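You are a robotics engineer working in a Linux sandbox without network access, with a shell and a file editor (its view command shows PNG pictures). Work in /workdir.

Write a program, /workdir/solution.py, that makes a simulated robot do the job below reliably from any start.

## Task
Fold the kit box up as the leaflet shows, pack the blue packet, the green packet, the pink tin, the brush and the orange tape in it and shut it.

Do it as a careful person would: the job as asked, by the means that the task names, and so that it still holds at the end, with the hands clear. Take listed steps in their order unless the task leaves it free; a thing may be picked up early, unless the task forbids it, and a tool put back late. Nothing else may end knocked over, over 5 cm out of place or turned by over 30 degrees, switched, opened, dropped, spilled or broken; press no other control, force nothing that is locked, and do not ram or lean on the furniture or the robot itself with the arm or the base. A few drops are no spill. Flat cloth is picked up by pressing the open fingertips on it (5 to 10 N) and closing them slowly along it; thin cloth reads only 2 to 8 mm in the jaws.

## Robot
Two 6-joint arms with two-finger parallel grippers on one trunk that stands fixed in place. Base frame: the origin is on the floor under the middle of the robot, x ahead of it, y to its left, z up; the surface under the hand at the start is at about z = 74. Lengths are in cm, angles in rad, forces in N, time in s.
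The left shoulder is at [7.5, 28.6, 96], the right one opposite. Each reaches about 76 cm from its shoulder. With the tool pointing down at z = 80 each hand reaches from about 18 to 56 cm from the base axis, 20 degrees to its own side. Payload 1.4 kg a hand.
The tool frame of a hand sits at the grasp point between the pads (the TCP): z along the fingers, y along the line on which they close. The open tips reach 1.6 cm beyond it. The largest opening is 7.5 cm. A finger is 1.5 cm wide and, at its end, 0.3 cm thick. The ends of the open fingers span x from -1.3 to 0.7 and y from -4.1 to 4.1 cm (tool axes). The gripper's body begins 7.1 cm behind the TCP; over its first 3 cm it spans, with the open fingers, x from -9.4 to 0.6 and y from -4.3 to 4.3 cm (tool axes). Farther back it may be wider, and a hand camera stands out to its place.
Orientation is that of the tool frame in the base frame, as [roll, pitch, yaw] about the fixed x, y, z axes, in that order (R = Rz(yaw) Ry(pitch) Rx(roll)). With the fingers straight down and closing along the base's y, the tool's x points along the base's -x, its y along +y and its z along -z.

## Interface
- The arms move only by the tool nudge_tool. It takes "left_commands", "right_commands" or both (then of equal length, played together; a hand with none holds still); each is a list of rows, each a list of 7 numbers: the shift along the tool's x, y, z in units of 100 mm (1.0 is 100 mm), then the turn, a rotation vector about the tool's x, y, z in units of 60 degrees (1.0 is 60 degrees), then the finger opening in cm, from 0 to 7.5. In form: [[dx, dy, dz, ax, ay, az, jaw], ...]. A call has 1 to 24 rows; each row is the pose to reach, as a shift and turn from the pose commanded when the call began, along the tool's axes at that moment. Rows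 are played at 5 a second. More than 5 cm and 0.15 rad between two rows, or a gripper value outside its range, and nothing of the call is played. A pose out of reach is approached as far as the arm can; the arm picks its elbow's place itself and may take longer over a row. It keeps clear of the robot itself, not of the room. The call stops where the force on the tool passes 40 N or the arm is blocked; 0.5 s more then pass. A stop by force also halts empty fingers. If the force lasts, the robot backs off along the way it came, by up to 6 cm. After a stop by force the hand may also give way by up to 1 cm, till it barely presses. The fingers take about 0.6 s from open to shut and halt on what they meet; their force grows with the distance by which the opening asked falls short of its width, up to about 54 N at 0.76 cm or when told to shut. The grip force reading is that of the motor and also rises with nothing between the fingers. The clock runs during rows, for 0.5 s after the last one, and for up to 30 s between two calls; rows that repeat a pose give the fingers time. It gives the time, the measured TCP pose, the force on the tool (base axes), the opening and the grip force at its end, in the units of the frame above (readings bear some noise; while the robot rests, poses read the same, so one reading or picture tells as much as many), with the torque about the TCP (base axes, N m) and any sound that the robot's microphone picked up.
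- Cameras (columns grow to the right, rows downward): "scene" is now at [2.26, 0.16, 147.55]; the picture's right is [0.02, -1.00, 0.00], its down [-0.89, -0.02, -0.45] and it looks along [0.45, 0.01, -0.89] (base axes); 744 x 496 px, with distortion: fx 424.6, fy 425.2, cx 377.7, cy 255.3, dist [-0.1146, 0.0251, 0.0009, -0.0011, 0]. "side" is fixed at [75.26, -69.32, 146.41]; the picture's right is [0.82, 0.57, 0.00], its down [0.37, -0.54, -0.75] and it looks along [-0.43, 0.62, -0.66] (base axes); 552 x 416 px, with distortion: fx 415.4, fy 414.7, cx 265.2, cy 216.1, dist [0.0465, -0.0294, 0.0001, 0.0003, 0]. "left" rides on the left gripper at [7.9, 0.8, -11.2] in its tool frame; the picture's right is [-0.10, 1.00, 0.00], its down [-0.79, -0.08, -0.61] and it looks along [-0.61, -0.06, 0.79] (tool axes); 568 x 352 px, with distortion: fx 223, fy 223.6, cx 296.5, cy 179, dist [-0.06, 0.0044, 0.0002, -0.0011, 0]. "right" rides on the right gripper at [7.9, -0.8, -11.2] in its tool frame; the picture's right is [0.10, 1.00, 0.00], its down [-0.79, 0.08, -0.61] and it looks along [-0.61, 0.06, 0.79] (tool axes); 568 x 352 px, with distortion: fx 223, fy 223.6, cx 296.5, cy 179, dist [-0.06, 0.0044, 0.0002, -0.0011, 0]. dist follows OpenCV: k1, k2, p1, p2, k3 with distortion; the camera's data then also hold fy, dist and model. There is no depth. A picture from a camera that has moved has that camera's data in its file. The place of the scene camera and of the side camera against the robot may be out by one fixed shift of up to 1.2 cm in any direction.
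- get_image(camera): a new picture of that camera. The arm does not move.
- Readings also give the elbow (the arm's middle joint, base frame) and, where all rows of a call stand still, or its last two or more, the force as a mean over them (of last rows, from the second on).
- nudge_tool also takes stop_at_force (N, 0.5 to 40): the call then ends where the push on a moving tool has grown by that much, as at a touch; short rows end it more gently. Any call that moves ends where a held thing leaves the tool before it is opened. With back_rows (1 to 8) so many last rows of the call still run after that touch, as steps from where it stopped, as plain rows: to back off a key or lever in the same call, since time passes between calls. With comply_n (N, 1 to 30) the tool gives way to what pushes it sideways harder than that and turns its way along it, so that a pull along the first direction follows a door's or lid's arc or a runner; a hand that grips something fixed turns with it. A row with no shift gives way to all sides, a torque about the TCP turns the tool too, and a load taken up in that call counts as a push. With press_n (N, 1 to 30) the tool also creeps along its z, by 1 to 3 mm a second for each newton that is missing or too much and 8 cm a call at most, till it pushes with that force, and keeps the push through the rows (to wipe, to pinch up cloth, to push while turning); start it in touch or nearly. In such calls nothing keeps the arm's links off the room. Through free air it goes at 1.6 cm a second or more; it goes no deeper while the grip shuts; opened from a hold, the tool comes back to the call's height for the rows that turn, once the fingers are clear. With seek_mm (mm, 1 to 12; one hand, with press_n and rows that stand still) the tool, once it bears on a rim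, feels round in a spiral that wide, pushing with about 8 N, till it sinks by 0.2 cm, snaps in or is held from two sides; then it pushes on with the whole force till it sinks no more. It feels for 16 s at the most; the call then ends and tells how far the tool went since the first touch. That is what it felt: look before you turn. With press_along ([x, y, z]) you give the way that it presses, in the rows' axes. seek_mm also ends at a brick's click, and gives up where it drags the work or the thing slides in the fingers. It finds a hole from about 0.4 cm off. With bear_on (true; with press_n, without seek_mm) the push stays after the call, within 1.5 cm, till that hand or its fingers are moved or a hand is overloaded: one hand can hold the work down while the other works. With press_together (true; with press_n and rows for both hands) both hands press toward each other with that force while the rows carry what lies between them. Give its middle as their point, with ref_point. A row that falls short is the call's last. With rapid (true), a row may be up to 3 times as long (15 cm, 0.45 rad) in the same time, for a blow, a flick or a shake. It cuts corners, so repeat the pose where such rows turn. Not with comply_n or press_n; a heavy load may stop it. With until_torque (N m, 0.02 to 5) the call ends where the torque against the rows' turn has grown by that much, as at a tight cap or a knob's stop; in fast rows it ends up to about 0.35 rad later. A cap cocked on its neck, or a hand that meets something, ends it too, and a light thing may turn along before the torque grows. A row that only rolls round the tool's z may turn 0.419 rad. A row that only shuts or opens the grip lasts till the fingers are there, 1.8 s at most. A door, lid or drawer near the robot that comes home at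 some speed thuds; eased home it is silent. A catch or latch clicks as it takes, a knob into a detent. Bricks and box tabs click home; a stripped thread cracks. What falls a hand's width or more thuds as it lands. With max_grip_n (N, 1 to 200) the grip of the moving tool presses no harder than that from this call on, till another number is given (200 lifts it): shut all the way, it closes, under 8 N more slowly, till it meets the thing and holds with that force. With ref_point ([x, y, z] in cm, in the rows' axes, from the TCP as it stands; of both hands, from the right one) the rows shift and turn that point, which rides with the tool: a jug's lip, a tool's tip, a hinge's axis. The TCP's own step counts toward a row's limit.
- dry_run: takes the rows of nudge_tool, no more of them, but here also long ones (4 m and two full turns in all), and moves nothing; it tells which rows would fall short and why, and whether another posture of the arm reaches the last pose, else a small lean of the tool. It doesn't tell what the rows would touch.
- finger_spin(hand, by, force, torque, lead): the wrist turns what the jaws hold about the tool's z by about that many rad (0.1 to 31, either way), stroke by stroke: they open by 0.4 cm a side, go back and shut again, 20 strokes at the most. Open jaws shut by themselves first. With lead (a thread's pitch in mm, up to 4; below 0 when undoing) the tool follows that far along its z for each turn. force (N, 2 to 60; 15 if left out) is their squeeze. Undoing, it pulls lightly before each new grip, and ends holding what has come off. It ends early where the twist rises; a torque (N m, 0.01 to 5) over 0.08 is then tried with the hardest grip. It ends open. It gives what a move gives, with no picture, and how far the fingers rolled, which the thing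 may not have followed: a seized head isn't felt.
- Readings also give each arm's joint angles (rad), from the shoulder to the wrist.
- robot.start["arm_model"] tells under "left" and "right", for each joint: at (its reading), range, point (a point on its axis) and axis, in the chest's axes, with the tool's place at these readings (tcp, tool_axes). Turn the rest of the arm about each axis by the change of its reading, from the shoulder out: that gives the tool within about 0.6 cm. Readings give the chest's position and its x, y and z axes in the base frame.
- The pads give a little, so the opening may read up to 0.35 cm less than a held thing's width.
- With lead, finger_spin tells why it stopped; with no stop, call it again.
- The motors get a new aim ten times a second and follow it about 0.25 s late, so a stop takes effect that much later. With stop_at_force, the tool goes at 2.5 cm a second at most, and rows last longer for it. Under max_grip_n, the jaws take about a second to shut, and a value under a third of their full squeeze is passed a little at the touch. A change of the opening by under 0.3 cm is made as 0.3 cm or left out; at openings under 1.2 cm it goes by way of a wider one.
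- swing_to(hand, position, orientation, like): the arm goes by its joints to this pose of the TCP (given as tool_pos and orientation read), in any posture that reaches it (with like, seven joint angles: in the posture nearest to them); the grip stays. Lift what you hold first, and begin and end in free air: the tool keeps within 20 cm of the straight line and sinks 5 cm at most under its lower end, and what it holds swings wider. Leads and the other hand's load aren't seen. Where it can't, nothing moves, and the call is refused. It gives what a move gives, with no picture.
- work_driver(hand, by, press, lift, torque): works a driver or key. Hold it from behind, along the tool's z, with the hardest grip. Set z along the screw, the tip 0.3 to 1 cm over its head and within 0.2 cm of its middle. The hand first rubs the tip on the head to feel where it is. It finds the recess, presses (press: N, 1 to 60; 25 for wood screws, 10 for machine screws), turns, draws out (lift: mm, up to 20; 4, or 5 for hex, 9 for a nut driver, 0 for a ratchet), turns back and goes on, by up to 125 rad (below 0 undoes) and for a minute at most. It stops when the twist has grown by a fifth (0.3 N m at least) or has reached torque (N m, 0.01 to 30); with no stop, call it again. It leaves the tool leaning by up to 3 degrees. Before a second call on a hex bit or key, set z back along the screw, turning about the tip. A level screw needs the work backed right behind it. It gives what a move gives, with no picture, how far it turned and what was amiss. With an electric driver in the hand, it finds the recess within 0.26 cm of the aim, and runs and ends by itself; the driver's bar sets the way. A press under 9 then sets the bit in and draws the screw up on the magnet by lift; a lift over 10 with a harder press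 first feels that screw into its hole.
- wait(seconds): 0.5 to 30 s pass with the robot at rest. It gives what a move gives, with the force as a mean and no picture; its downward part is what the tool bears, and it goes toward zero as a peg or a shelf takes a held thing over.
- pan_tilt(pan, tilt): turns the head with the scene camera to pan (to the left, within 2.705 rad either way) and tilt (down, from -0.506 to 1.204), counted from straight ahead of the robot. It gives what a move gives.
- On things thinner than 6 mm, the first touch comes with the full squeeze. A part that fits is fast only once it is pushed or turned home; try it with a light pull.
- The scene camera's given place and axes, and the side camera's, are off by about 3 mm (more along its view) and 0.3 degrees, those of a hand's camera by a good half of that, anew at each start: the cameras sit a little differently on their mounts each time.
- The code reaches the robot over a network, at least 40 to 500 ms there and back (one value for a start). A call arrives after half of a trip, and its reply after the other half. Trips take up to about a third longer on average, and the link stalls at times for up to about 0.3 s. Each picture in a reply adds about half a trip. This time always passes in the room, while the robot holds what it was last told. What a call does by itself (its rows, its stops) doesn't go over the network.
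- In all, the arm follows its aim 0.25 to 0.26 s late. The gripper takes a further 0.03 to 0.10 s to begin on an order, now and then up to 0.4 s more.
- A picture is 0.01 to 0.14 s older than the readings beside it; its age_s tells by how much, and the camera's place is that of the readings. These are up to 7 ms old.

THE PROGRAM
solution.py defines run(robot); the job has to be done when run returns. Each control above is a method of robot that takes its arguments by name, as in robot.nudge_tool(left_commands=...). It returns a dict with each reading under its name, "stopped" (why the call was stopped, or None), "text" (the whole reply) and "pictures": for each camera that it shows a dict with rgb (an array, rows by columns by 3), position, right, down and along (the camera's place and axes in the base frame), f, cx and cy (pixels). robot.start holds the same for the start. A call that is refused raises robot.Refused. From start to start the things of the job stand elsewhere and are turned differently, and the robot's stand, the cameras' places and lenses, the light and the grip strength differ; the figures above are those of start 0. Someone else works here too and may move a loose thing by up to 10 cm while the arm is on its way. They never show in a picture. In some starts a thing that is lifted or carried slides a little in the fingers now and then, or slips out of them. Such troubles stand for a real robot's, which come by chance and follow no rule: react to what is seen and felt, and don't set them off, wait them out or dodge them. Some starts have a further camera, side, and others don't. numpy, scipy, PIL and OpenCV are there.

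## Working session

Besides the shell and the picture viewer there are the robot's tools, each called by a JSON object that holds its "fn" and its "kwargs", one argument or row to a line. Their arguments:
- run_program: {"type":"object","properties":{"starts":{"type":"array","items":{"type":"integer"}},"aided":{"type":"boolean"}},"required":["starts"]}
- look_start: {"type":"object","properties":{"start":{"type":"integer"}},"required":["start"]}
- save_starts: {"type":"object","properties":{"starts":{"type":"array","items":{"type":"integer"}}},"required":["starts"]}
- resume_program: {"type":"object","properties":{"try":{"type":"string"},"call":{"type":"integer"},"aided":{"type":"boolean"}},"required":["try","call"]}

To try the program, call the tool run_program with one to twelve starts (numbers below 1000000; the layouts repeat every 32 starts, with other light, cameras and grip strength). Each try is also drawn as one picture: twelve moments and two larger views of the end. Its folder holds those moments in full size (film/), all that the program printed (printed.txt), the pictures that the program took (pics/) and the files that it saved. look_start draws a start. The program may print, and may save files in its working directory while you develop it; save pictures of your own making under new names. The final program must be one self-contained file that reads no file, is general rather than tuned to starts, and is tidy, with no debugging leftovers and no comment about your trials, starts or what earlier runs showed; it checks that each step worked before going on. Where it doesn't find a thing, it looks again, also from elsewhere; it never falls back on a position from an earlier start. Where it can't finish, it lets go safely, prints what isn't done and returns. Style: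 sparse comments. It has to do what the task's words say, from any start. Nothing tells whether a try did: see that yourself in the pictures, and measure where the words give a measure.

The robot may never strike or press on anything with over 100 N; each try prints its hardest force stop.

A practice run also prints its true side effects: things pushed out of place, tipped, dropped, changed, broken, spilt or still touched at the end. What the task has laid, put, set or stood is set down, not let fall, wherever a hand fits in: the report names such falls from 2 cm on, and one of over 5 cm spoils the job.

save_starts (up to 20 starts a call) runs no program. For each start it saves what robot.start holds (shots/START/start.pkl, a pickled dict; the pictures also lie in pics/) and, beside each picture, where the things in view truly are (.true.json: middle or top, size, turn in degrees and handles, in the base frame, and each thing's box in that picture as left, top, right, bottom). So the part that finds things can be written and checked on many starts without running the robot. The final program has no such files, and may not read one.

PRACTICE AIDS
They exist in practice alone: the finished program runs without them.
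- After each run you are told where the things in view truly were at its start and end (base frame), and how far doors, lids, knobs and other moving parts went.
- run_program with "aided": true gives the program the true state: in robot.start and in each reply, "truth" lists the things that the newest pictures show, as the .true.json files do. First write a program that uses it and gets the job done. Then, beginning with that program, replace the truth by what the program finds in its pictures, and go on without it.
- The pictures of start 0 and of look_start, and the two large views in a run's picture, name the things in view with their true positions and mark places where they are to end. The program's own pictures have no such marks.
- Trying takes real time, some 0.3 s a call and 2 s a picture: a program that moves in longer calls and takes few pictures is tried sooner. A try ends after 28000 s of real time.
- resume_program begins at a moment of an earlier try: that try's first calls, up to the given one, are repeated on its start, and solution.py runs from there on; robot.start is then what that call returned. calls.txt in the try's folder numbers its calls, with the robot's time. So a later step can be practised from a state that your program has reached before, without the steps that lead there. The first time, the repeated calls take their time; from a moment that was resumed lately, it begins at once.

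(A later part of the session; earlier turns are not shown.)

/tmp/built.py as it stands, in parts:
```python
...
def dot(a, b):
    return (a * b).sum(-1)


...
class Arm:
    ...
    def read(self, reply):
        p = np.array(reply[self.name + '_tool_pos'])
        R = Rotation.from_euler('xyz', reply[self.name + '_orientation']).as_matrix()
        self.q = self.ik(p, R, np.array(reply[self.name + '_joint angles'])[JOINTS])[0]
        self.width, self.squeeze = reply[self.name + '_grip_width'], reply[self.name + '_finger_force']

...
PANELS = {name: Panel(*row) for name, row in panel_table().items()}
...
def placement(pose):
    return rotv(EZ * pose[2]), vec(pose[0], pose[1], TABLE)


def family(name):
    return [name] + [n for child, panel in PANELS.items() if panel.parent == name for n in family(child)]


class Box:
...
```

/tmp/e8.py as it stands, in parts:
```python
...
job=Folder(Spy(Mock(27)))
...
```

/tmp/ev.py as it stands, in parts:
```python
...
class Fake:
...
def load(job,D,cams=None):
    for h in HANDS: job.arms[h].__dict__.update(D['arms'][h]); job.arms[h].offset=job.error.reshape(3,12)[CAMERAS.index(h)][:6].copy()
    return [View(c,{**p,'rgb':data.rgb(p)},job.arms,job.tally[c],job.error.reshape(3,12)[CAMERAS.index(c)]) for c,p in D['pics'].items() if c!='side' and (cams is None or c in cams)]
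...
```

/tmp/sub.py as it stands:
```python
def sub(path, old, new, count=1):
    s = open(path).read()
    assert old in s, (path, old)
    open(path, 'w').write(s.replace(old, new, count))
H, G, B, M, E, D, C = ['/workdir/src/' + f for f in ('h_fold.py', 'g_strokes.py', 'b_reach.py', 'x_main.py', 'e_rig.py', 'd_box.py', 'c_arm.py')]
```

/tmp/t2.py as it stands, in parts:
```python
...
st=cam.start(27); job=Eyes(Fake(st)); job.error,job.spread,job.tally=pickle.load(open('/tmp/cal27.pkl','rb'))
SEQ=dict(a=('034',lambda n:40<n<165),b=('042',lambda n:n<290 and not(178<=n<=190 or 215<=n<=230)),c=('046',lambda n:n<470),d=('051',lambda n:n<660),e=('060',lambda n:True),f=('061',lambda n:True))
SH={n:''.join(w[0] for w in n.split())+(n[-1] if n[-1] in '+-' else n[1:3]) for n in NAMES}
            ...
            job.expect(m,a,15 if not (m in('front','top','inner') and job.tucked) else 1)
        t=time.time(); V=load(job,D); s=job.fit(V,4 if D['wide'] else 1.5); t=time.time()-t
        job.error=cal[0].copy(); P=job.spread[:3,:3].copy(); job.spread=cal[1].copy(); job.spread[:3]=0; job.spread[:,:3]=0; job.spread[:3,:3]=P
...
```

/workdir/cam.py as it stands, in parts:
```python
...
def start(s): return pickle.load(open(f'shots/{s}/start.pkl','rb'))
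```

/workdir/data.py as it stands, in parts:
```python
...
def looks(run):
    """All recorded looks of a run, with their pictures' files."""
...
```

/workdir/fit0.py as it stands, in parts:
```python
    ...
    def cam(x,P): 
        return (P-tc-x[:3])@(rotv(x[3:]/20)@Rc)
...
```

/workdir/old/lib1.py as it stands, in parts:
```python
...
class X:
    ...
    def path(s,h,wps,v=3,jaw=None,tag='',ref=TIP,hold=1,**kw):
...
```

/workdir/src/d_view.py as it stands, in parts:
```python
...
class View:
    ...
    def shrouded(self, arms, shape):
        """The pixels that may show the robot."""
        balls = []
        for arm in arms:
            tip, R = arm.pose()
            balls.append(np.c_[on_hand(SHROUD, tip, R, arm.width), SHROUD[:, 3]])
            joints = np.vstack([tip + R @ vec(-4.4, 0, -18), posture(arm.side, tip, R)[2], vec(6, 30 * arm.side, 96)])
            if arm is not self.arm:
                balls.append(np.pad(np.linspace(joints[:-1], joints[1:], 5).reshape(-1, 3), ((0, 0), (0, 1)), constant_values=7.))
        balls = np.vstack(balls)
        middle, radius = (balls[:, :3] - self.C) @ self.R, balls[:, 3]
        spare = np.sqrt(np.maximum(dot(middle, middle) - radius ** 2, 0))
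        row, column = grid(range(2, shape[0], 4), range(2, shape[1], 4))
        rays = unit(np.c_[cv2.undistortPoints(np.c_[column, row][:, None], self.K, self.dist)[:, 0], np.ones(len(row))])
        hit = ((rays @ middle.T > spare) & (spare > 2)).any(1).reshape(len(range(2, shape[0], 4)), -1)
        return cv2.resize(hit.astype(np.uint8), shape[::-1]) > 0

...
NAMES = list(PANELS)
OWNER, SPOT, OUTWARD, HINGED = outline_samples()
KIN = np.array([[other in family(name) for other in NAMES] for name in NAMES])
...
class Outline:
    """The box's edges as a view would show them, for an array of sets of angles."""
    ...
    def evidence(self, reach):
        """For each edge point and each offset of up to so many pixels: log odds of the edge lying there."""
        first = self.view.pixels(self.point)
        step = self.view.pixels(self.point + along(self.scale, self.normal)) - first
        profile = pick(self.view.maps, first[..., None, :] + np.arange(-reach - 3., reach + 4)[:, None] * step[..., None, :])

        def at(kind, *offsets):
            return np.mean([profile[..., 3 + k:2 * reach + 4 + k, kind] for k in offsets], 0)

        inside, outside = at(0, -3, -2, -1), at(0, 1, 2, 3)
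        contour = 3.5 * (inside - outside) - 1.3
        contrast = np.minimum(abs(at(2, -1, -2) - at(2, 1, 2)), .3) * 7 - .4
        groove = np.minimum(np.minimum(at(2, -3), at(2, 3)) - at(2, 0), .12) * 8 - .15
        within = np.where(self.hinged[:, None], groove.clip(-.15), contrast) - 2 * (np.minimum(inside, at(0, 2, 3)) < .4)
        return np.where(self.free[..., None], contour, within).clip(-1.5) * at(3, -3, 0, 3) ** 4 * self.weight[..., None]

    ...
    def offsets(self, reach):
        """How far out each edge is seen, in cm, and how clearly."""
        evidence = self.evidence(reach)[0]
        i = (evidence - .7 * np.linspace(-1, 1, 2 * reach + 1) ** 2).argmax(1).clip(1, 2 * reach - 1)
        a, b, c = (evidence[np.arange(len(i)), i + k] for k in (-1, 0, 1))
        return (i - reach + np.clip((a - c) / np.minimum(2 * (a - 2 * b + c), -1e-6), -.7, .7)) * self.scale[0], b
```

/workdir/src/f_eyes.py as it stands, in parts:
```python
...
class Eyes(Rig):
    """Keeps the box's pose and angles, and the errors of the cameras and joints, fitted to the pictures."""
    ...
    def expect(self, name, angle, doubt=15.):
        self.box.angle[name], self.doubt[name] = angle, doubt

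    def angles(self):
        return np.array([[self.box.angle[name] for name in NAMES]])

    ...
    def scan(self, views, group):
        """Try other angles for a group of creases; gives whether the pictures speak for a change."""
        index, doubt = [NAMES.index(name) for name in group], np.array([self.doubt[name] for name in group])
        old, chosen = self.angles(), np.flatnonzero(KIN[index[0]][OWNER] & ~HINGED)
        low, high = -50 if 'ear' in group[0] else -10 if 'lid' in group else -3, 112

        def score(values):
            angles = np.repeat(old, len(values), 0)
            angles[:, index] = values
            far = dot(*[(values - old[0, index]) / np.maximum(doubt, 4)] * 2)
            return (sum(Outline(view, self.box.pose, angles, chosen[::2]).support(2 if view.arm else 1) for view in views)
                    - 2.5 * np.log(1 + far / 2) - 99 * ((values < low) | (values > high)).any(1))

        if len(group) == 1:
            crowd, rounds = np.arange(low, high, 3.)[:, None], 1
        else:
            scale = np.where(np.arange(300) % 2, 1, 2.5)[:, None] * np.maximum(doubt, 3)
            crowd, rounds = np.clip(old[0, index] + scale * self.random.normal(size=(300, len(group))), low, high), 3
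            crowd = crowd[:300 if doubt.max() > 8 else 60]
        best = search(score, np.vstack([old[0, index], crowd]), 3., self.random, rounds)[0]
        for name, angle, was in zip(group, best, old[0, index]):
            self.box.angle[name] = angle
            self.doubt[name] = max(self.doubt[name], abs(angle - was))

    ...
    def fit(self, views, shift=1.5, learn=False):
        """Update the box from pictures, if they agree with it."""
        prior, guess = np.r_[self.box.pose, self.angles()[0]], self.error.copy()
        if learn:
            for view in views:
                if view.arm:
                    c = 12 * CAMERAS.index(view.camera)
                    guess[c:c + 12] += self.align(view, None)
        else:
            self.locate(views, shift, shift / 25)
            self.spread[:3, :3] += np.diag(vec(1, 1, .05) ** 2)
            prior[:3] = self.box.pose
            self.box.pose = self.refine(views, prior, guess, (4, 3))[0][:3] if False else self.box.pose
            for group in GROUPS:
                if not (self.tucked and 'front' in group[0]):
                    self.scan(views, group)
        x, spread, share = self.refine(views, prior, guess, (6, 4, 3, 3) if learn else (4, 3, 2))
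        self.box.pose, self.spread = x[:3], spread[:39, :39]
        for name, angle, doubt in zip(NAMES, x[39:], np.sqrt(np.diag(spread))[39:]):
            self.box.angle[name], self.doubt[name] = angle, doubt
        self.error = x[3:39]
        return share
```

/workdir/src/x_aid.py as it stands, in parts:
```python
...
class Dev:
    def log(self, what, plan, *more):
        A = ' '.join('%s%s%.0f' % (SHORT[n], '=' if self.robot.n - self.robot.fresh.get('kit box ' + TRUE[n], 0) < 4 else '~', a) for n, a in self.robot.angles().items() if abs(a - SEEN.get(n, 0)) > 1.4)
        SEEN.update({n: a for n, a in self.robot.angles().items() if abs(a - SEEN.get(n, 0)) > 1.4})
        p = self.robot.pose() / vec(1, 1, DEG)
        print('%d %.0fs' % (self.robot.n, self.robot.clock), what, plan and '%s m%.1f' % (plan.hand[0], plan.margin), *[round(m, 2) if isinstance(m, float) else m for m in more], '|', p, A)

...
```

```bash
cd /workdir; python3 /tmp/t2.py cd d646 c464 d567 >/dev/null; python3 /tmp/t2.py ef | cut -c1-200 >/tmp/ef.txt; cp v/a.png v/b.png; cat /tmp/ef.txt
```

```text
060 604 0.95 0.2s [-0.11 -0.08 -0.11] fla 9/13(3)
060 608 0.94 0.2s [-0.14 -0.13 -0.02] fe+ 85/90(2) fe- 86/90(2)
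060 617 0.95 0.2s [-0.09 -0.06  0.16] fla 58/59(1) fe+ 84/90(1) fe- 85/90(2)
060 622 0.92 0.3s [0.15 0.18 0.22] fe+ 83/90(2) fe- 83/90(2)
060 627 0.96 0.2s [-0.04  0.01  0.16] fe+ 83/90(2) fe- 83/90(2) w- 70/75(2)
060 633 0.95 0.2s [-0.01 -0.02 -0.58] fe+ 83/90(2) w+ 91/92(1) fe- 82/90(2) w- 71/75(1)
060 639 0.90 0.2s [ 0.03 -0.05 -0.61] fe+ 82/90(1) fe- 82/90(2)
060 644 0.93 0.2s [-0.13 -0.14 -0.57] fe+ 82/90(1) fe- 82/90(2)
060 650 0.91 0.2s [-0.12 -0.18 -0.39] inn 184/179(2) fe+ 82/90(2) fe- 82/90(2) w- 90/92(1)
060 657 0.91 0.2s [-0.09  0.01 -0.61] inn 187/179(2) fe+ 84/90(1) fe- 82/90(1) w- 72/92(2)
060 664 0.94 0.3s [-0.08 -0.05 -0.41] inn 188/180(2) bac 1/0(1) lid -0/-0(2) fla 58/59(2) fe+ 84/90(2) fe- 82/90(1)
060 670 0.57 0.3s [ 0.31 -0.23 -0.41] inn 185/180(2) bac 53/54(2) lid 9/12(3) fla 64/59(3) fe+ 84/90(2) fe- 82/90(2) be- 80/87(3) w- 94/90(2)
060 674 0.92 0.3s [-0.   -0.04 -0.35] bac 10/9(1) lid 6/7(2) fla 58/59(2) fe+ 84/90(3) fe- 82/90(2) w- 95/91(1)
060 679 0.87 0.3s [-0.04 -0.08 -0.48] bac 8/9(2) lid 8/7(2) fla 58/59(1) fe+ 84/90(3) fe- 82/90(2) w- 69/91(1)
060 684 0.75 0.3s [-0.04  0.19  0.03] bac 90/90(1) lid 28/27(2) fla 58/59(7) fe+ 84/90(4) be+ 92/80(2) s- 74/90(1) fe- 85/90(1) w- 69/91(2)
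060 692 0.72 0.2s [0.72 0.35 0.3 ] bac 100/90(2) lid 49/56(3) fla 69/59(3) s+ 99/89(3) fe+ 84/90(3) s- 77/90(1) fe- 84/90(1) w- 69/91(2)
060 696 0.62 0.2s [ 1.71  0.53 -0.32] bac 93/90(1) lid 54/56(2) fla 60/59(2) s+ 99/89(3) fe+ 84/90(3) fe- 84/90(2) be- 84/90(1) w- 69/91(3)
060 701 0.90 0.2s [-0.05  0.22 -0.12] bac 94/90(1) lid 59/62(1) fla 62/59(1) s+ 99/89(3) fe+ 84/90(3) fe- 83/90(2) be- 85/90(1) w- 81/91(1)
060 705 0.88 0.2s [-0.07  0.2  -0.6 ] inn 183/179(3) bac 87/90(1) lid 65/62(1) fla 52/59(2) s+ 99/89(3) fe+ 84/90(4) w+ 139/92(27) fe- 82/90(2) be- 85/90(1) w- 83/91(2)
060 712 0.86 0.2s [ 0.12 -0.04 -1.55] fro 86/90(1) inn 185/179(3) bac 88/90(1) lid 68/66(1) fla 57/62(2) s+ 99/89(4) fe+ 84/90(4) w+ 149/92(23) fe- 82/90(3) be- 86/90(1) w- 85/91(2)
060 718 0.88 0.2s [ 0.12 -0.06 -1.87] fro 85/90(1) inn 186/179(3) bac 88/90(1) lid 69/67(1) fla 64/68(2) s+ 99/89(4) fe+ 84/90(4) w+ 163/92(25) fe- 81/90(3) be- 86/90(1) w- 86/91(1)
060 725 0.85 0.2s [ 0.81  0.23 -0.2 ] fro 84/90(1) inn 185/179(3) bac 87/90(1) lid 73/65(2) fla 82/92(2) s+ 99/89(4) fe+ 84/90(5) w+ 147/92(18) s- 84/90(2) fe- 79/90(2) be- 85/90(1) w- 85/91(1)
060 732 0.62 0.2s [2.41 0.69 1.  ] fro 85/90(1) inn 184/179(3) bac 88/90(1) lid 60/70(3) fla 90/91(2) s+ 99/89(4) fe+ 84/90(5) w+ 147/92(36) s- 70/90(2) fe- 81/90(2) be- 85/90(1) w- 86/91(2)
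060 736 0.80 0.2s [2.51 0.71 0.88] fro 84/90(1) inn 184/179(4) bac 88/90(1) lid 66/75(3) fla 88/84(3) s+ 99/89(5) fe+ 84/90(5) w+ 146/92(36) s- 41/90(3) fe- 82/90(2) be- 85/90(1) w- 87/91(2)
060 740 0.77 0.2s [ 2.49  0.47 -0.73] fro 84/90(2) inn 184/179(4) bac 95/91(2) lid 86/86(2) fla 31/38(3) s+ 111/89(3) fe+ 84/90(5) w+ 145/92(33) s- 42/90(2) fe- 81/90(2) be- 84/90(1) w- 87/91(2)
060 744 0.78 0.2s [ 2.47  0.47 -0.94] fro 83/90(2) inn 184/179(4) bac 108/90(2) lid 72/88(2) fla 30/11(3) s+ 114/89(2) fe+ 84/90(5) w+ 145/92(30) s- 42/90(2) fe- 80/90(2) be- 84/90(1)
060 748 0.73 0.2s [ 2.44  0.41 -0.74] fro 83/90(2) inn 184/179(4) bac 91/90(1) lid 87/87(1) fla 20/23(1) s+ 114/89(3) fe+ 84/90(6) w+ 145/92(34) s- 43/90(2) fe- 80/90(3) be- 84/90(1) w- 85/91(2)
060 753 0.64 0.2s [2.27 0.77 0.01] fro 83/90(2) bac 87/84(1) lid 28/69(1) fla 24/33(9) s+ 114/89(3) fe+ 84/90(6) w+ 145/92(34) s- 44/90(2) fe- 80/90(2) be- 82/89(1) w- 78/91(2)
060 757 0.43 0.2s [2.23 0.81 0.27] fro 82/90(2) inn 183/179(3) bac 76/84(3) lid 54/69(4) fla 95/33(4) s+ 114/89(3) fe+ 84/90(6) w+ 145/92(34) s- 45/90(1) fe- 81/90(2) be- 83/89(1) w- 76/91(2)
061 657 0.93 0.2s [-0.09  0.04 -0.59] w- 71/92(2)
061 664 0.95 0.2s [-0.08 -0.08 -0.37] bac 0/0(1) lid 0/-0(2) fla 58/59(2) fe- 86/90(1)
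061 670 0.74 0.2s [ 0.38 -0.5  -2.18] bac 50/54(1) lid 14/12(2) fla 76/59(6) be+ 92/80(3) s- 74/90(2) fe- 86/90(2) be- 81/87(2)
061 674 0.92 0.2s [-0.08 -0.12 -0.32] bac 10/10(1) lid 7/8(2) fla 57/59(2) fe- 85/90(2) be- 80/84(2)
061 679 0.87 0.2s [-0.12 -0.14 -0.4 ] bac 9/10(2) lid 9/8(2) fla 58/59(1) fe- 85/90(2) w- 69/91(2)
061 684 0.76 0.2s [-0.09  0.14 -0.17] bac 86/89(1) lid 33/29(1) fla 54/59(7) fe+ 94/90(1) be+ 86/80(2) s- 74/90(2) fe- 86/90(1) w- 69/91(2)
061 692 0.71 0.2s [0.94 0.3  0.34] inn 183/179(2) bac 96/90(2) lid 55/56(3) fla 64/59(3) fe+ 94/90(2) be+ 86/90(2) s- 75/90(1) fe- 85/90(1) w- 82/91(2)
061 696 0.66 0.2s [ 1.66  0.42 -0.  ] bac 92/90(1) lid 56/56(2) fla 59/59(2) fe+ 94/90(2) be+ 86/90(2) s- 75/90(1) fe- 85/90(2) be- 83/90(1) w- 86/91(2)
061 701 0.82 0.2s [ 0.87  0.34 -0.08] bac 108/90(2) lid 46/62(2) fla 76/59(2) fe+ 94/90(3) s- 77/90(1) fe- 85/90(2) be- 83/90(1) w- 85/91(2)
061 705 0.91 0.2s [ 0.04  0.22 -0.28] bac 86/90(1) lid 67/62(1) fla 51/59(2) fe+ 94/90(3) be+ 85/90(1) w+ 146/92(27) s- 84/90(1) fe- 84/90(2) be- 83/90(1) w- 83/91(1)
061 713 0.79 0.2s [ 0.76 -0.44 -4.71] fro 86/90(1) inn 184/179(3) bac 86/90(2) lid 74/64(2) fla 91/69(3) fe+ 94/90(3) be+ 85/90(2) w+ 149/92(31) s- 85/90(1) fe- 83/90(2) be- 84/90(1) w- 86/91(2)
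061 719 0.87 0.2s [ 0.23 -0.11 -1.63] fro 85/90(1) inn 185/179(3) bac 85/90(2) lid 72/65(2) fla 83/89(2) fe+ 94/90(4) be+ 85/90(2) w+ 156/92(30) s- 83/90(1) fe- 82/90(2) be- 84/90(1) w- 86/91(2)
061 724 0.87 0.2s [ 0.04  0.09 -0.4 ] inn 186/179(3) bac 92/90(1) lid 65/68(1) fla 94/102(1) fe+ 94/90(4) be+ 85/90(3) w+ 175/92(29) s- 86/90(1) fe- 82/90(2) be- 85/90(1)
061 728 0.60 0.2s [0.96 0.27 0.03] inn 186/179(3) bac 95/90(1) lid 74/74(1) fla 86/99(7) s+ 85/89(2) fe+ 94/90(4) be+ 85/90(3) w+ 154/92(38) s- 85/90(2) fe- 82/90(2) be- 85/90(1)
061 732 0.63 0.2s [0.98 0.35 0.79] inn 186/179(3) bac 98/90(1) lid 75/77(1) fla 82/96(8) s+ 84/89(2) fe+ 94/90(5) be+ 85/90(4) w+ 146/92(35) fe- 81/90(2) be- 85/90(1)
061 736 0.87 0.2s [ 0.03  0.14 -0.34] inn 187/179(3) bac 85/87(1) lid 69/89(3) fla 101/90(6) fe+ 94/90(4) be+ 85/90(4) w+ 141/92(34) fe- 81/90(2) be- 84/90(1)
061 740 0.83 0.2s [ 0.21 -0.18 -2.88] inn 188/180(2) bac 91/87(2) lid 106/94(2) fla -0/85(3) s+ 93/90(1) be+ 85/90(4) w+ 41/91(2) fe- 80/90(2) be- 84/90(1)
061 744 0.82 0.2s [ 0.2   0.   -1.96] fro 86/90(1) inn 189/180(2) bac 105/87(1) lid 90/94(1) fla 81/85(14) be+ 85/90(4) w+ 40/91(2) fe- 79/90(2) be- 85/90(1)
061 749 0.91 0.2s [-0.03  0.31 -0.22] fro 85/90(1) inn 187/180(2) bac 86/87(1) lid 103/94(1) fla 21/85(2) be+ 86/90(1) w+ 40/91(1) fe- 78/90(2) be- 86/90(1)
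061 753 0.90 0.2s [-0.08  0.43 -0.12] fro 84/90(1) inn 188/180(3) bac 92/87(1) lid 94/94(1) fla 51/85(2) be+ 85/90(1) w+ 40/91(1) fe- 78/90(1) be- 85/90(1)
pose err mean [ 0.53  0.13 -0.49] sd [0.87 0.29 0.94] 50
```

View /workdir/v/b.png

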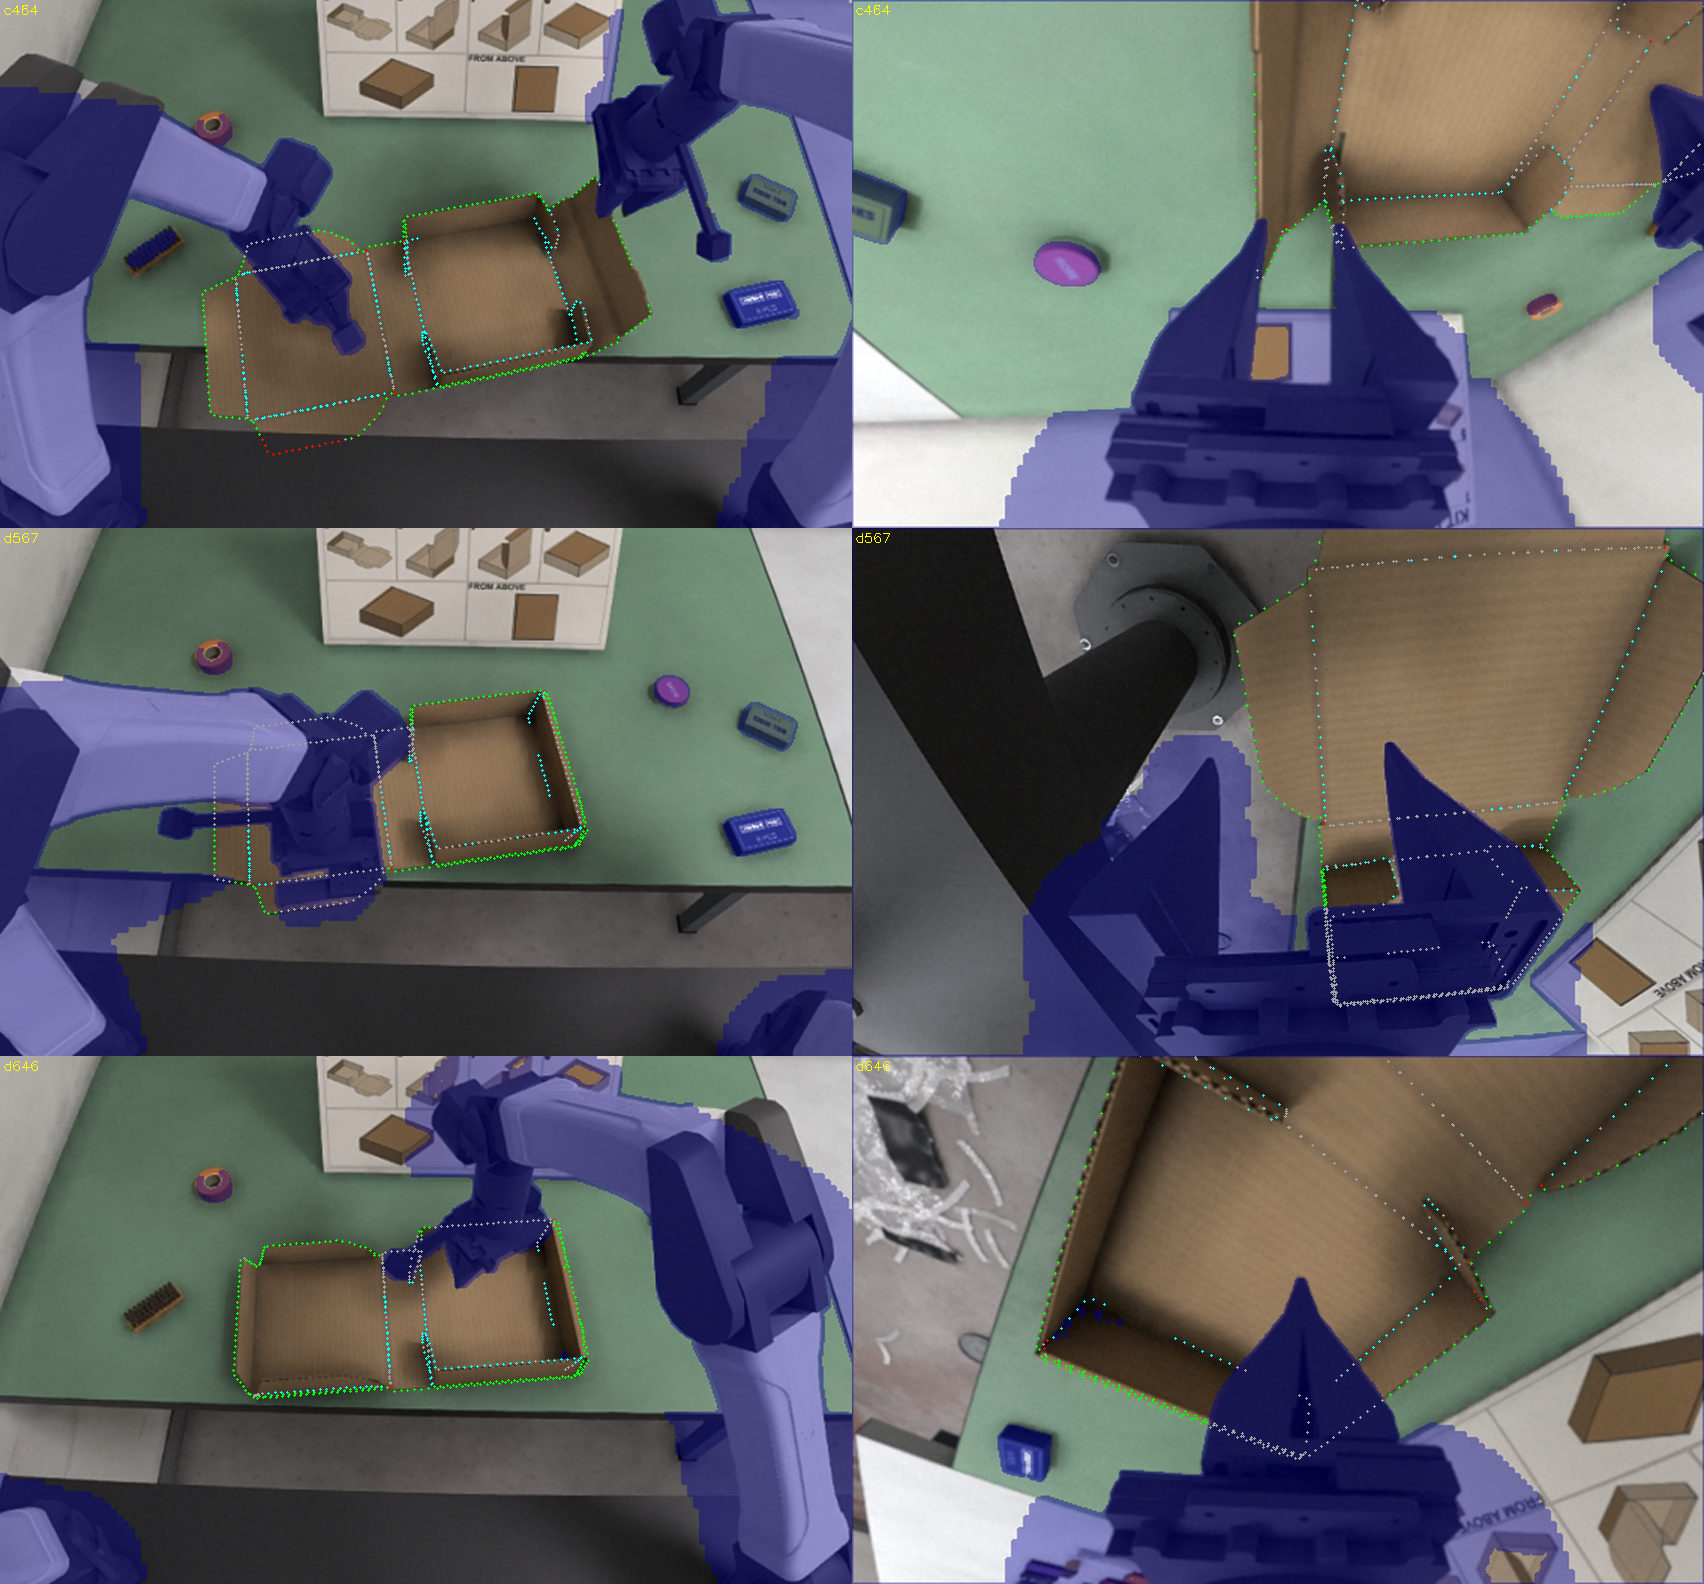

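```bash
cd /workdir; python3 - <<'E'
import sys; sys.path.append('/tmp')
from sub import *
V='src/d_view.py'; F='src/f_eyes.py'
sub(V,"        balls = []\n","        balls = [np.linspace((11, -35, 87, 6.5), (11, 35, 87, 6.5), 19)]\n")
sub(V,"""        contrast = np.minimum(abs(at(2, -1, -2) - at(2, 1, 2)), .3) * 7 - .4
        groove = np.minimum(np.minimum(at(2, -3), at(2, 3)) - at(2, 0), .12) * 8 - .15
        within = np.where(self.hinged[:, None], groove.clip(-.15), contrast) - 2 * (np.minimum(inside, at(0, 2, 3)) < .4)
""","""        contrast = np.maximum(abs(at(2, -1, -2) - at(2, 1, 2)), 1.5 * (np.minimum(at(2, -3), at(2, 1, 2)) - at(2, -1)))
        groove = np.minimum(at(2, -3), at(2, 3)) - at(2, 0)
        within = np.where(self.hinged[:, None], groove.clip(0, .12) * 8 - .15, 1.8 * np.tanh(4 * contrast) - .4)
        within -= 2 * (np.minimum(inside, at(0, 2, 3)) < .4)
""")
sub(F,"np.flatnonzero(KIN[index[0]][OWNER] & ~HINGED)","np.flatnonzero(KIN[index[0]][OWNER])")
sub(F,"- 2.5 * np.log(1 + far / 2)","- 4 * np.log(1 + far / 2)")
sub(F,"if not (self.tucked and 'front' in group[0]):","if self.doubt[group[0]] > .2:")
sub('/tmp/t2.py',"or 215<=n<=230","or n==193 or 215<=n<=230")
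sub('/tmp/t2.py',"        t=time.time(); V=load","""        if k=='b' and n in(196,233):
            for m in family(names[0])[1:]: job.expect(m,-25,15)
        if job.tucked:
            for m,a in zip(('front','top','inner','side+','side-','front ear+','front ear-'),(90,80,100,90,90,90,90)): job.expect(m,a,.1)
        if k in 'ef' and n>660:
            for m in ('wing+','wing-','back ear+','back ear-'): job.expect(m,D['angle'][m],.1)
            job.expect('flap',D['angle']['flap'],3)
            for m in ('back','lid'): job.expect(m,D['angle'][m]+job.random.normal()*4,7)
        t=time.time(); V=load""")
E
cat > /tmp/t3.py <<'E'
exec(open('/tmp/ev.py').read())
st=cam.start(27); job=Eyes(Fake(st)); job.error,job.spread,job.tally=pickle.load(open('/tmp/cal27.pkl','rb'))
L=data.looks('034'); job.box=Box(L[0]['pose']); S=np.zeros(len(OWNER)); N=S+1e-9
for D in L[:16]:
    job.box.angle=dict.fromkeys(PANELS,0.); job.doubt=dict.fromkeys(PANELS,.1); V=load(job,D); job.fit(V)
    for v in V:
        if v.arm:
            o=Outline(v,job.box.pose,job.angles()); d,c=o.offsets(4); k=(c>.6)&(o.scale[0]<.13); S+=d*k/np.maximum(dot(o.normal[0],OUTWARD@placement(job.box.pose)[0].T),.4); N+=k
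key_={}
for i in range(len(OWNER)): key_.setdefault((NAMES[OWNER[i]],tuple(OUTWARD[i,:2].round(2)),HINGED[i]),[]).append(i)
for k,I in key_.items():
    if N[I].sum()>8 and not k[2]: print(k[0],np.array(k[1]),'%.2f n%d'%(S[I].sum()/N[I].sum(),N[I].sum()),end=' | ')
E
python3 /tmp/t3.py; echo; python3 /tmp/t2.py abcdef | cut -c1-160
```

```text
front [1. 0.] 0.20 n20 | front [-1.  0.] 0.05 n26 | inner [ 1.   -0.06] -0.00 n13 | inner [-1.   -0.06] -0.01 n12 | inner [ 0. -1.] -0.03 n26 | back [1. 0.] 0.04 n24 | back [-1.  0.] 0.05 n61 | flap [0.96 0.28] -0.07 n10 | flap [0. 1.] 0.02 n45 | flap [-0.96  0.28] -0.05 n12 | side+ [1. 0.] 0.02 n109 | front ear+ [ 0. -1.] 0.02 n10 | front ear+ [-1.  0.] 0.03 n10 | back ear+ [1. 0.] -0.01 n21 | back ear+ [-1.  0.] 0.06 n15 | wing+ [1. 0.] -0.00 n15 | wing+ [0.34 0.94] -0.08 n17 | side- [-1.  0.] 0.03 n192 | front ear- [-1.  0.] -0.02 n33 | front ear- [ 0. -1.] 0.11 n12 | front ear- [1. 0.] 0.07 n27 | back ear- [0. 1.] 0.01 n29 | back ear- [-0.86  0.52] 0.08 n14 | back ear- [-1.  0.] -0.02 n38 | back ear- [1. 0.] 0.06 n70 | wing- [-0.34  0.94] -0.07 n18 | wing- [-1.  0.] -0.04 n54 | wing- [-0.86 -0.51] 0.01 n10 | wing- [-0.79 -0.61] 0.11 n17 | wing- [-0.48 -0.88] 0.20 n8 | 
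034 49 0.92 0.5s [-0.09  0.   -0.86] s- 1/0(2)
034 61 0.93 0.5s [-0.01 -0.    0.06] s- 1/0(2)
034 73 0.93 0.4s [-0.02 -0.01 -0.19] s- 2/0(2)
034 85 0.93 0.5s [-0.11  0.04 -0.07] s- 15/14(2)
034 97 0.94 0.5s [-0.08  0.04 -0.3 ] s- 25/25(1)
034 117 0.97 0.5s [-0.1  -0.06 -0.05] s- 75/75(1)
034 140 0.96 0.5s [ 0.09 -0.1  -0.19] s+ 12/11(2)
034 152 0.95 0.5s [ 0.1  -0.03 -0.24] s+ 18/23(2)
034 163 0.94 0.5s [-0.07 -0.   -0.69] s+ 74/75(1)
042 196 0.95 0.5s [ 0.11  0.1  -0.16] s+ 88/90(1) be+ -25/-2(15)
042 233 0.95 0.4s [ 0.07  0.12 -0.05] s- 89/90(1)
042 247 0.97 0.5s [ 0.01  0.1  -0.08] inn 1/2(5)
042 259 0.96 0.5s [ 0.    0.1  -0.08] inn 4/5(5)
042 271 0.97 0.5s [-0.05  0.08 -0.12] inn 7/9(5)
042 283 0.97 0.5s [-0.04  0.08 -0.16] inn 13/14(4)
046 308 0.95 0.5s [ 0.02  0.   -0.6 ] be+ 65/65(1)
046 333 0.95 0.5s [-0.01 -0.01  0.01] be+ 80/81(1)
046 348 0.97 0.5s [-0.03  0.11 -0.44] inn 10/14(3)
046 352 0.92 0.5s [ 0.04 -0.18 -0.39] inn 10/14(3)
046 359 0.91 0.4s [ 0.04 -0.14 -0.66] fro 4/0(2) inn 9/14(3) be- 49/49(1)
046 365 0.97 0.5s [-0.08  0.04 -0.64] inn 9/14(3)
046 369 0.97 0.5s [-0.02 -0.03 -0.53] inn 8/14(3)
046 375 0.97 0.4s [-0.   -0.12  0.08] inn 10/14(3) be- 84/84(1)
046 380 0.95 0.5s [-0.07  0.06 -0.11] inn 11/14(3)
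046 385 0.96 0.5s [-0.12  0.13 -0.96] inn 11/14(3)
046 390 0.95 0.4s [ 0.03 -0.04 -0.46] inn 10/14(3)
046 402 0.96 0.5s [ 0.02  0.07 -0.21] fe+ 82/81(1)
046 427 0.93 0.4s [ 0.01  0.21 -0.21] s- 92/86(1) fe- 85/84(1)
046 464 0.96 0.5s [-0.08  0.08 -0.02] fro 42/42(2) inn 22/22(9) s+ 84/91(1) fe- 83/89(1)
046 467 0.96 0.5s [-0.08  0.12  0.06] s+ 84/91(1) fe- 84/89(1)
051 484 0.96 0.5s [ 0.03 -0.02 -0.55] fro 40/41(2) inn 27/24(10) s+ 86/91(1)
051 487 0.96 0.5s [-0.05  0.07 -0.57] s+ 85/91(1)
051 507 0.87 0.3s [ 0.03 -0.06 -0.57] fro 90/90(0) inn 180/179(0)
051 522 0.95 0.3s [-0.09  0.01  0.15] w+ 10/10(3)
051 534 0.96 0.3s [-0.08 -0.04  0.15] w+ 16/18(2)
051 545 0.96 0.3s [-0.05 -0.03  0.25] w+ 78/78(1)
051 567 0.95 0.4s [-0.16 -0.14 -0.52] w- 20/13(3)
051 570 0.95 0.3s [-0.16 -0.12 -0.48] w- 21/13(3)
051 579 0.95 0.3s [-0.06 -0.1  -0.38] w- 31/26(2)
051 590 0.95 0.4s [-0.05 -0.06 -0.26] w- 76/75(1)
051 602 0.95 0.3s [-0.06 -0.06 -0.09] fla 11/16(3)
051 613 0.89 0.3s [-0.02 -0.5  -0.74] fla 72/79(1) be+ 79/74(1)
051 618 0.94 0.3s [ 0.21 -0.04 -0.43] fla 74/79(1) be+ 79/74(2) be- 79/83(1)
051 622 0.95 0.3s [-0.04 -0.07 -0.54] be+ 79/74(2)
051 627 0.96 0.3s [-0.09 -0.1  -0.23] be+ 80/74(2) w+ 92/93(1) w- 71/75(1)
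051 632 0.92 0.3s [-0.01 -0.02 -0.2 ] w- 70/75(1)
051 641 0.93 0.3s [-0.11 -0.12 -0.07] w- 90/92(1)
051 646 0.95 0.3s [ 0.11  0.05 -0.  ] be+ 69/74(1) be- 79/83(1)
051 650 0.95 0.3s [-0.05 -0.11 -0.16] be+ 70/74(1)
051 655 0.94 0.3s [-0.14 -0.03 -0.26] fla 91/92(1)
060 604 0.95 0.4s [-0.1  -0.09 -0.06] fla 10/13(3)
060 617 0.95 0.3s [-0.09 -0.09  0.18] fla 57/59(1)
060 627 0.96 0.3s [-0.01 -0.04  0.24] fla 56/59(1)
060 633 0.95 0.3s [ 0.01 -0.06 -0.52] fla 55/59(1) w+ 91/92(1)
060 639 0.92 0.3s [ 0.06 -0.08 -0.55] fla 56/59(1)
060 650 0.92 0.3s [-0.11 -0.21 -0.37] w- 90/92(1)
060 664 0.94 0.3s [-0.04 -0.06 -0.48] bac 0/0(1) lid -1/-0(2) fla 58/59(2)
060 670 0.57 0.3s [ 0.38 -0.2  -0.58] bac 52/54(2) lid 11/12(2) fla 59/59(3)
060 674 0.93 0.3s [ 0.09 -0.09 -0.5 ] bac 8/9(1) lid 7/7(2) fla 58/59(2)
060 679 0.94 0.3s [ 0.   -0.1  -0.44] bac 8/9(2) lid 8/7(2) fla 58/59(1)
060 684 0.68 0.3s [-0.03  0.11 -0.3 ] bac 86/90(1) lid 33/27(1) fla 58/59(3)
060 692 0.76 0.3s [-0.24  0.13 -0.22] bac 87/90(1) lid 59/56(1) fla 54/59(1)
060 696 0.85 0.3s [-0.08  0.19 -0.47] bac 88/90(1) lid 60/56(1) fla 53/59(1)
060 701 0.83 0.3s [-0.04  0.21 -0.24] bac 94/90(1) lid 58/62(1) fla 62/59(1)
060 705 0.73 0.3s [-0.12  0.24 -0.79] bac 88/90(1) lid 65/62(1) fla 52/59(2)
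060 712 0.79 0.3s [ 0.01 -0.08 -0.77] bac 87/90(1) lid 68/66(1) fla 59/62(2)
060 718 0.22 0.3s [1.82 0.03 0.61] bac 82/90(2) lid 100/67(1) fla 68/68(3)
060 725 0.22 0.3s [2.03 0.57 1.7 ] bac 107/90(2) lid 78/65(2) fla 92/92(3)
060 732 0.47 0.3s [2.1  0.55 0.63] bac 94/90(1) lid 65/70(1) fla 92/91(1)
060 736 0.32 0.3s [ 1.64  0.15 -0.1 ] bac 105/90(1) lid 76/75(1) fla 83/84(13)
060 740 0.87 0.3s [ 0.19 -0.01 -3.08] bac 90/91(1) lid 87/86(1) fla 36/38(2)
060 744 0.88 0.3s [ 0.    0.14 -1.64] bac 89/90(1) lid 88/88(1) fla 12/11(1)
060 748 0.88 0.3s [-0.01  0.13 -1.68] bac 88/90(1) lid 88/87(1) fla 21/23(1)
060 753 0.87 0.3s [-0.03  0.42  0.24] bac 87/84(1) lid 67/69(1) fla 32/33(1)
060 757 0.83 0.3s [-0.1   0.43  0.27] bac 87/84(1) lid 66/69(1) fla 31/33(2)
061 664 0.94 0.3s [-0.05 -0.07 -0.46] bac 0/0(1) lid 0/-0(2) fla 58/59(2)
061 670 0.51 0.3s [ 0.39 -0.09 -1.04] bac 53/54(2) lid 12/12(2) fla 61/59(3)
061 674 0.92 0.3s [-0.06  0.17 -0.43] bac 8/10(1) lid 9/8(2) fla 61/59(2)
061 679 0.94 0.3s [-0.07 -0.15 -0.42] bac 9/10(2) lid 8/8(2) fla 59/59(1)
061 684 0.71 0.3s [-0.09  0.11 -0.24] bac 86/89(1) lid 33/29(1) fla 58/59(3)
061 692 0.75 0.3s [-0.16  0.07 -0.08] bac 87/90(1) lid 59/56(1) fla 54/59(1)
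061 696 0.84 0.3s [-0.03  0.06 -0.11] bac 87/90(1) lid 60/56(1) fla 53/59(1)
061 701 0.83 0.3s [ 0.04  0.27 -0.11] bac 95/90(1) lid 58/62(1) fla 63/59(1)
061 705 0.76 0.3s [-0.04  0.28 -0.38] bac 88/90(1) lid 65/62(1) fla 54/59(1)
061 713 0.19 0.3s [ 1.32  0.31 -0.  ] bac 106/90(2) lid 76/64(2) fla 69/69(3)
061 719 0.78 0.3s [ 0.11 -0.18 -2.76] bac 89/90(1) lid 66/65(1) fla 88/89(2)
061 724 0.73 0.3s [ 0.02 -0.08 -0.78] bac 92/90(1) lid 65/68(1) fla 103/102(6)
061 728 0.61 0.3s [ 0.11 -0.16 -2.27] bac 91/90(1) lid 72/74(1) fla 102/99(7)
061 732 0.63 0.3s [ 0.24 -0.31 -3.7 ] bac 87/90(1) lid 79/77(1) fla 96/96(3)
061 736 0.77 0.3s [ 0.02 -0.06 -1.57] bac 88/87(1) lid 87/89(1) fla 90/90(3)
061 740 0.66 0.3s [ 0.1  -0.23 -1.76] bac 85/87(2) lid 93/94(1) fla 85/85(3)
061 744 0.70 0.3s [ 0.06  0.02 -1.42] bac 86/87(1) lid 93/94(1) fla 85/85(3)
061 749 0.75 0.3s [ 0.02  0.24 -0.61] bac 85/87(1) lid 92/94(1) fla 85/85(3)
061 753 0.83 0.3s [-0.06 -0.14 -0.43] bac 81/87(1) lid 96/94(1) fla 84/85(3)
pose err mean [ 0.03  0.01 -0.37] sd [0.33 0.14 0.59] 162
```

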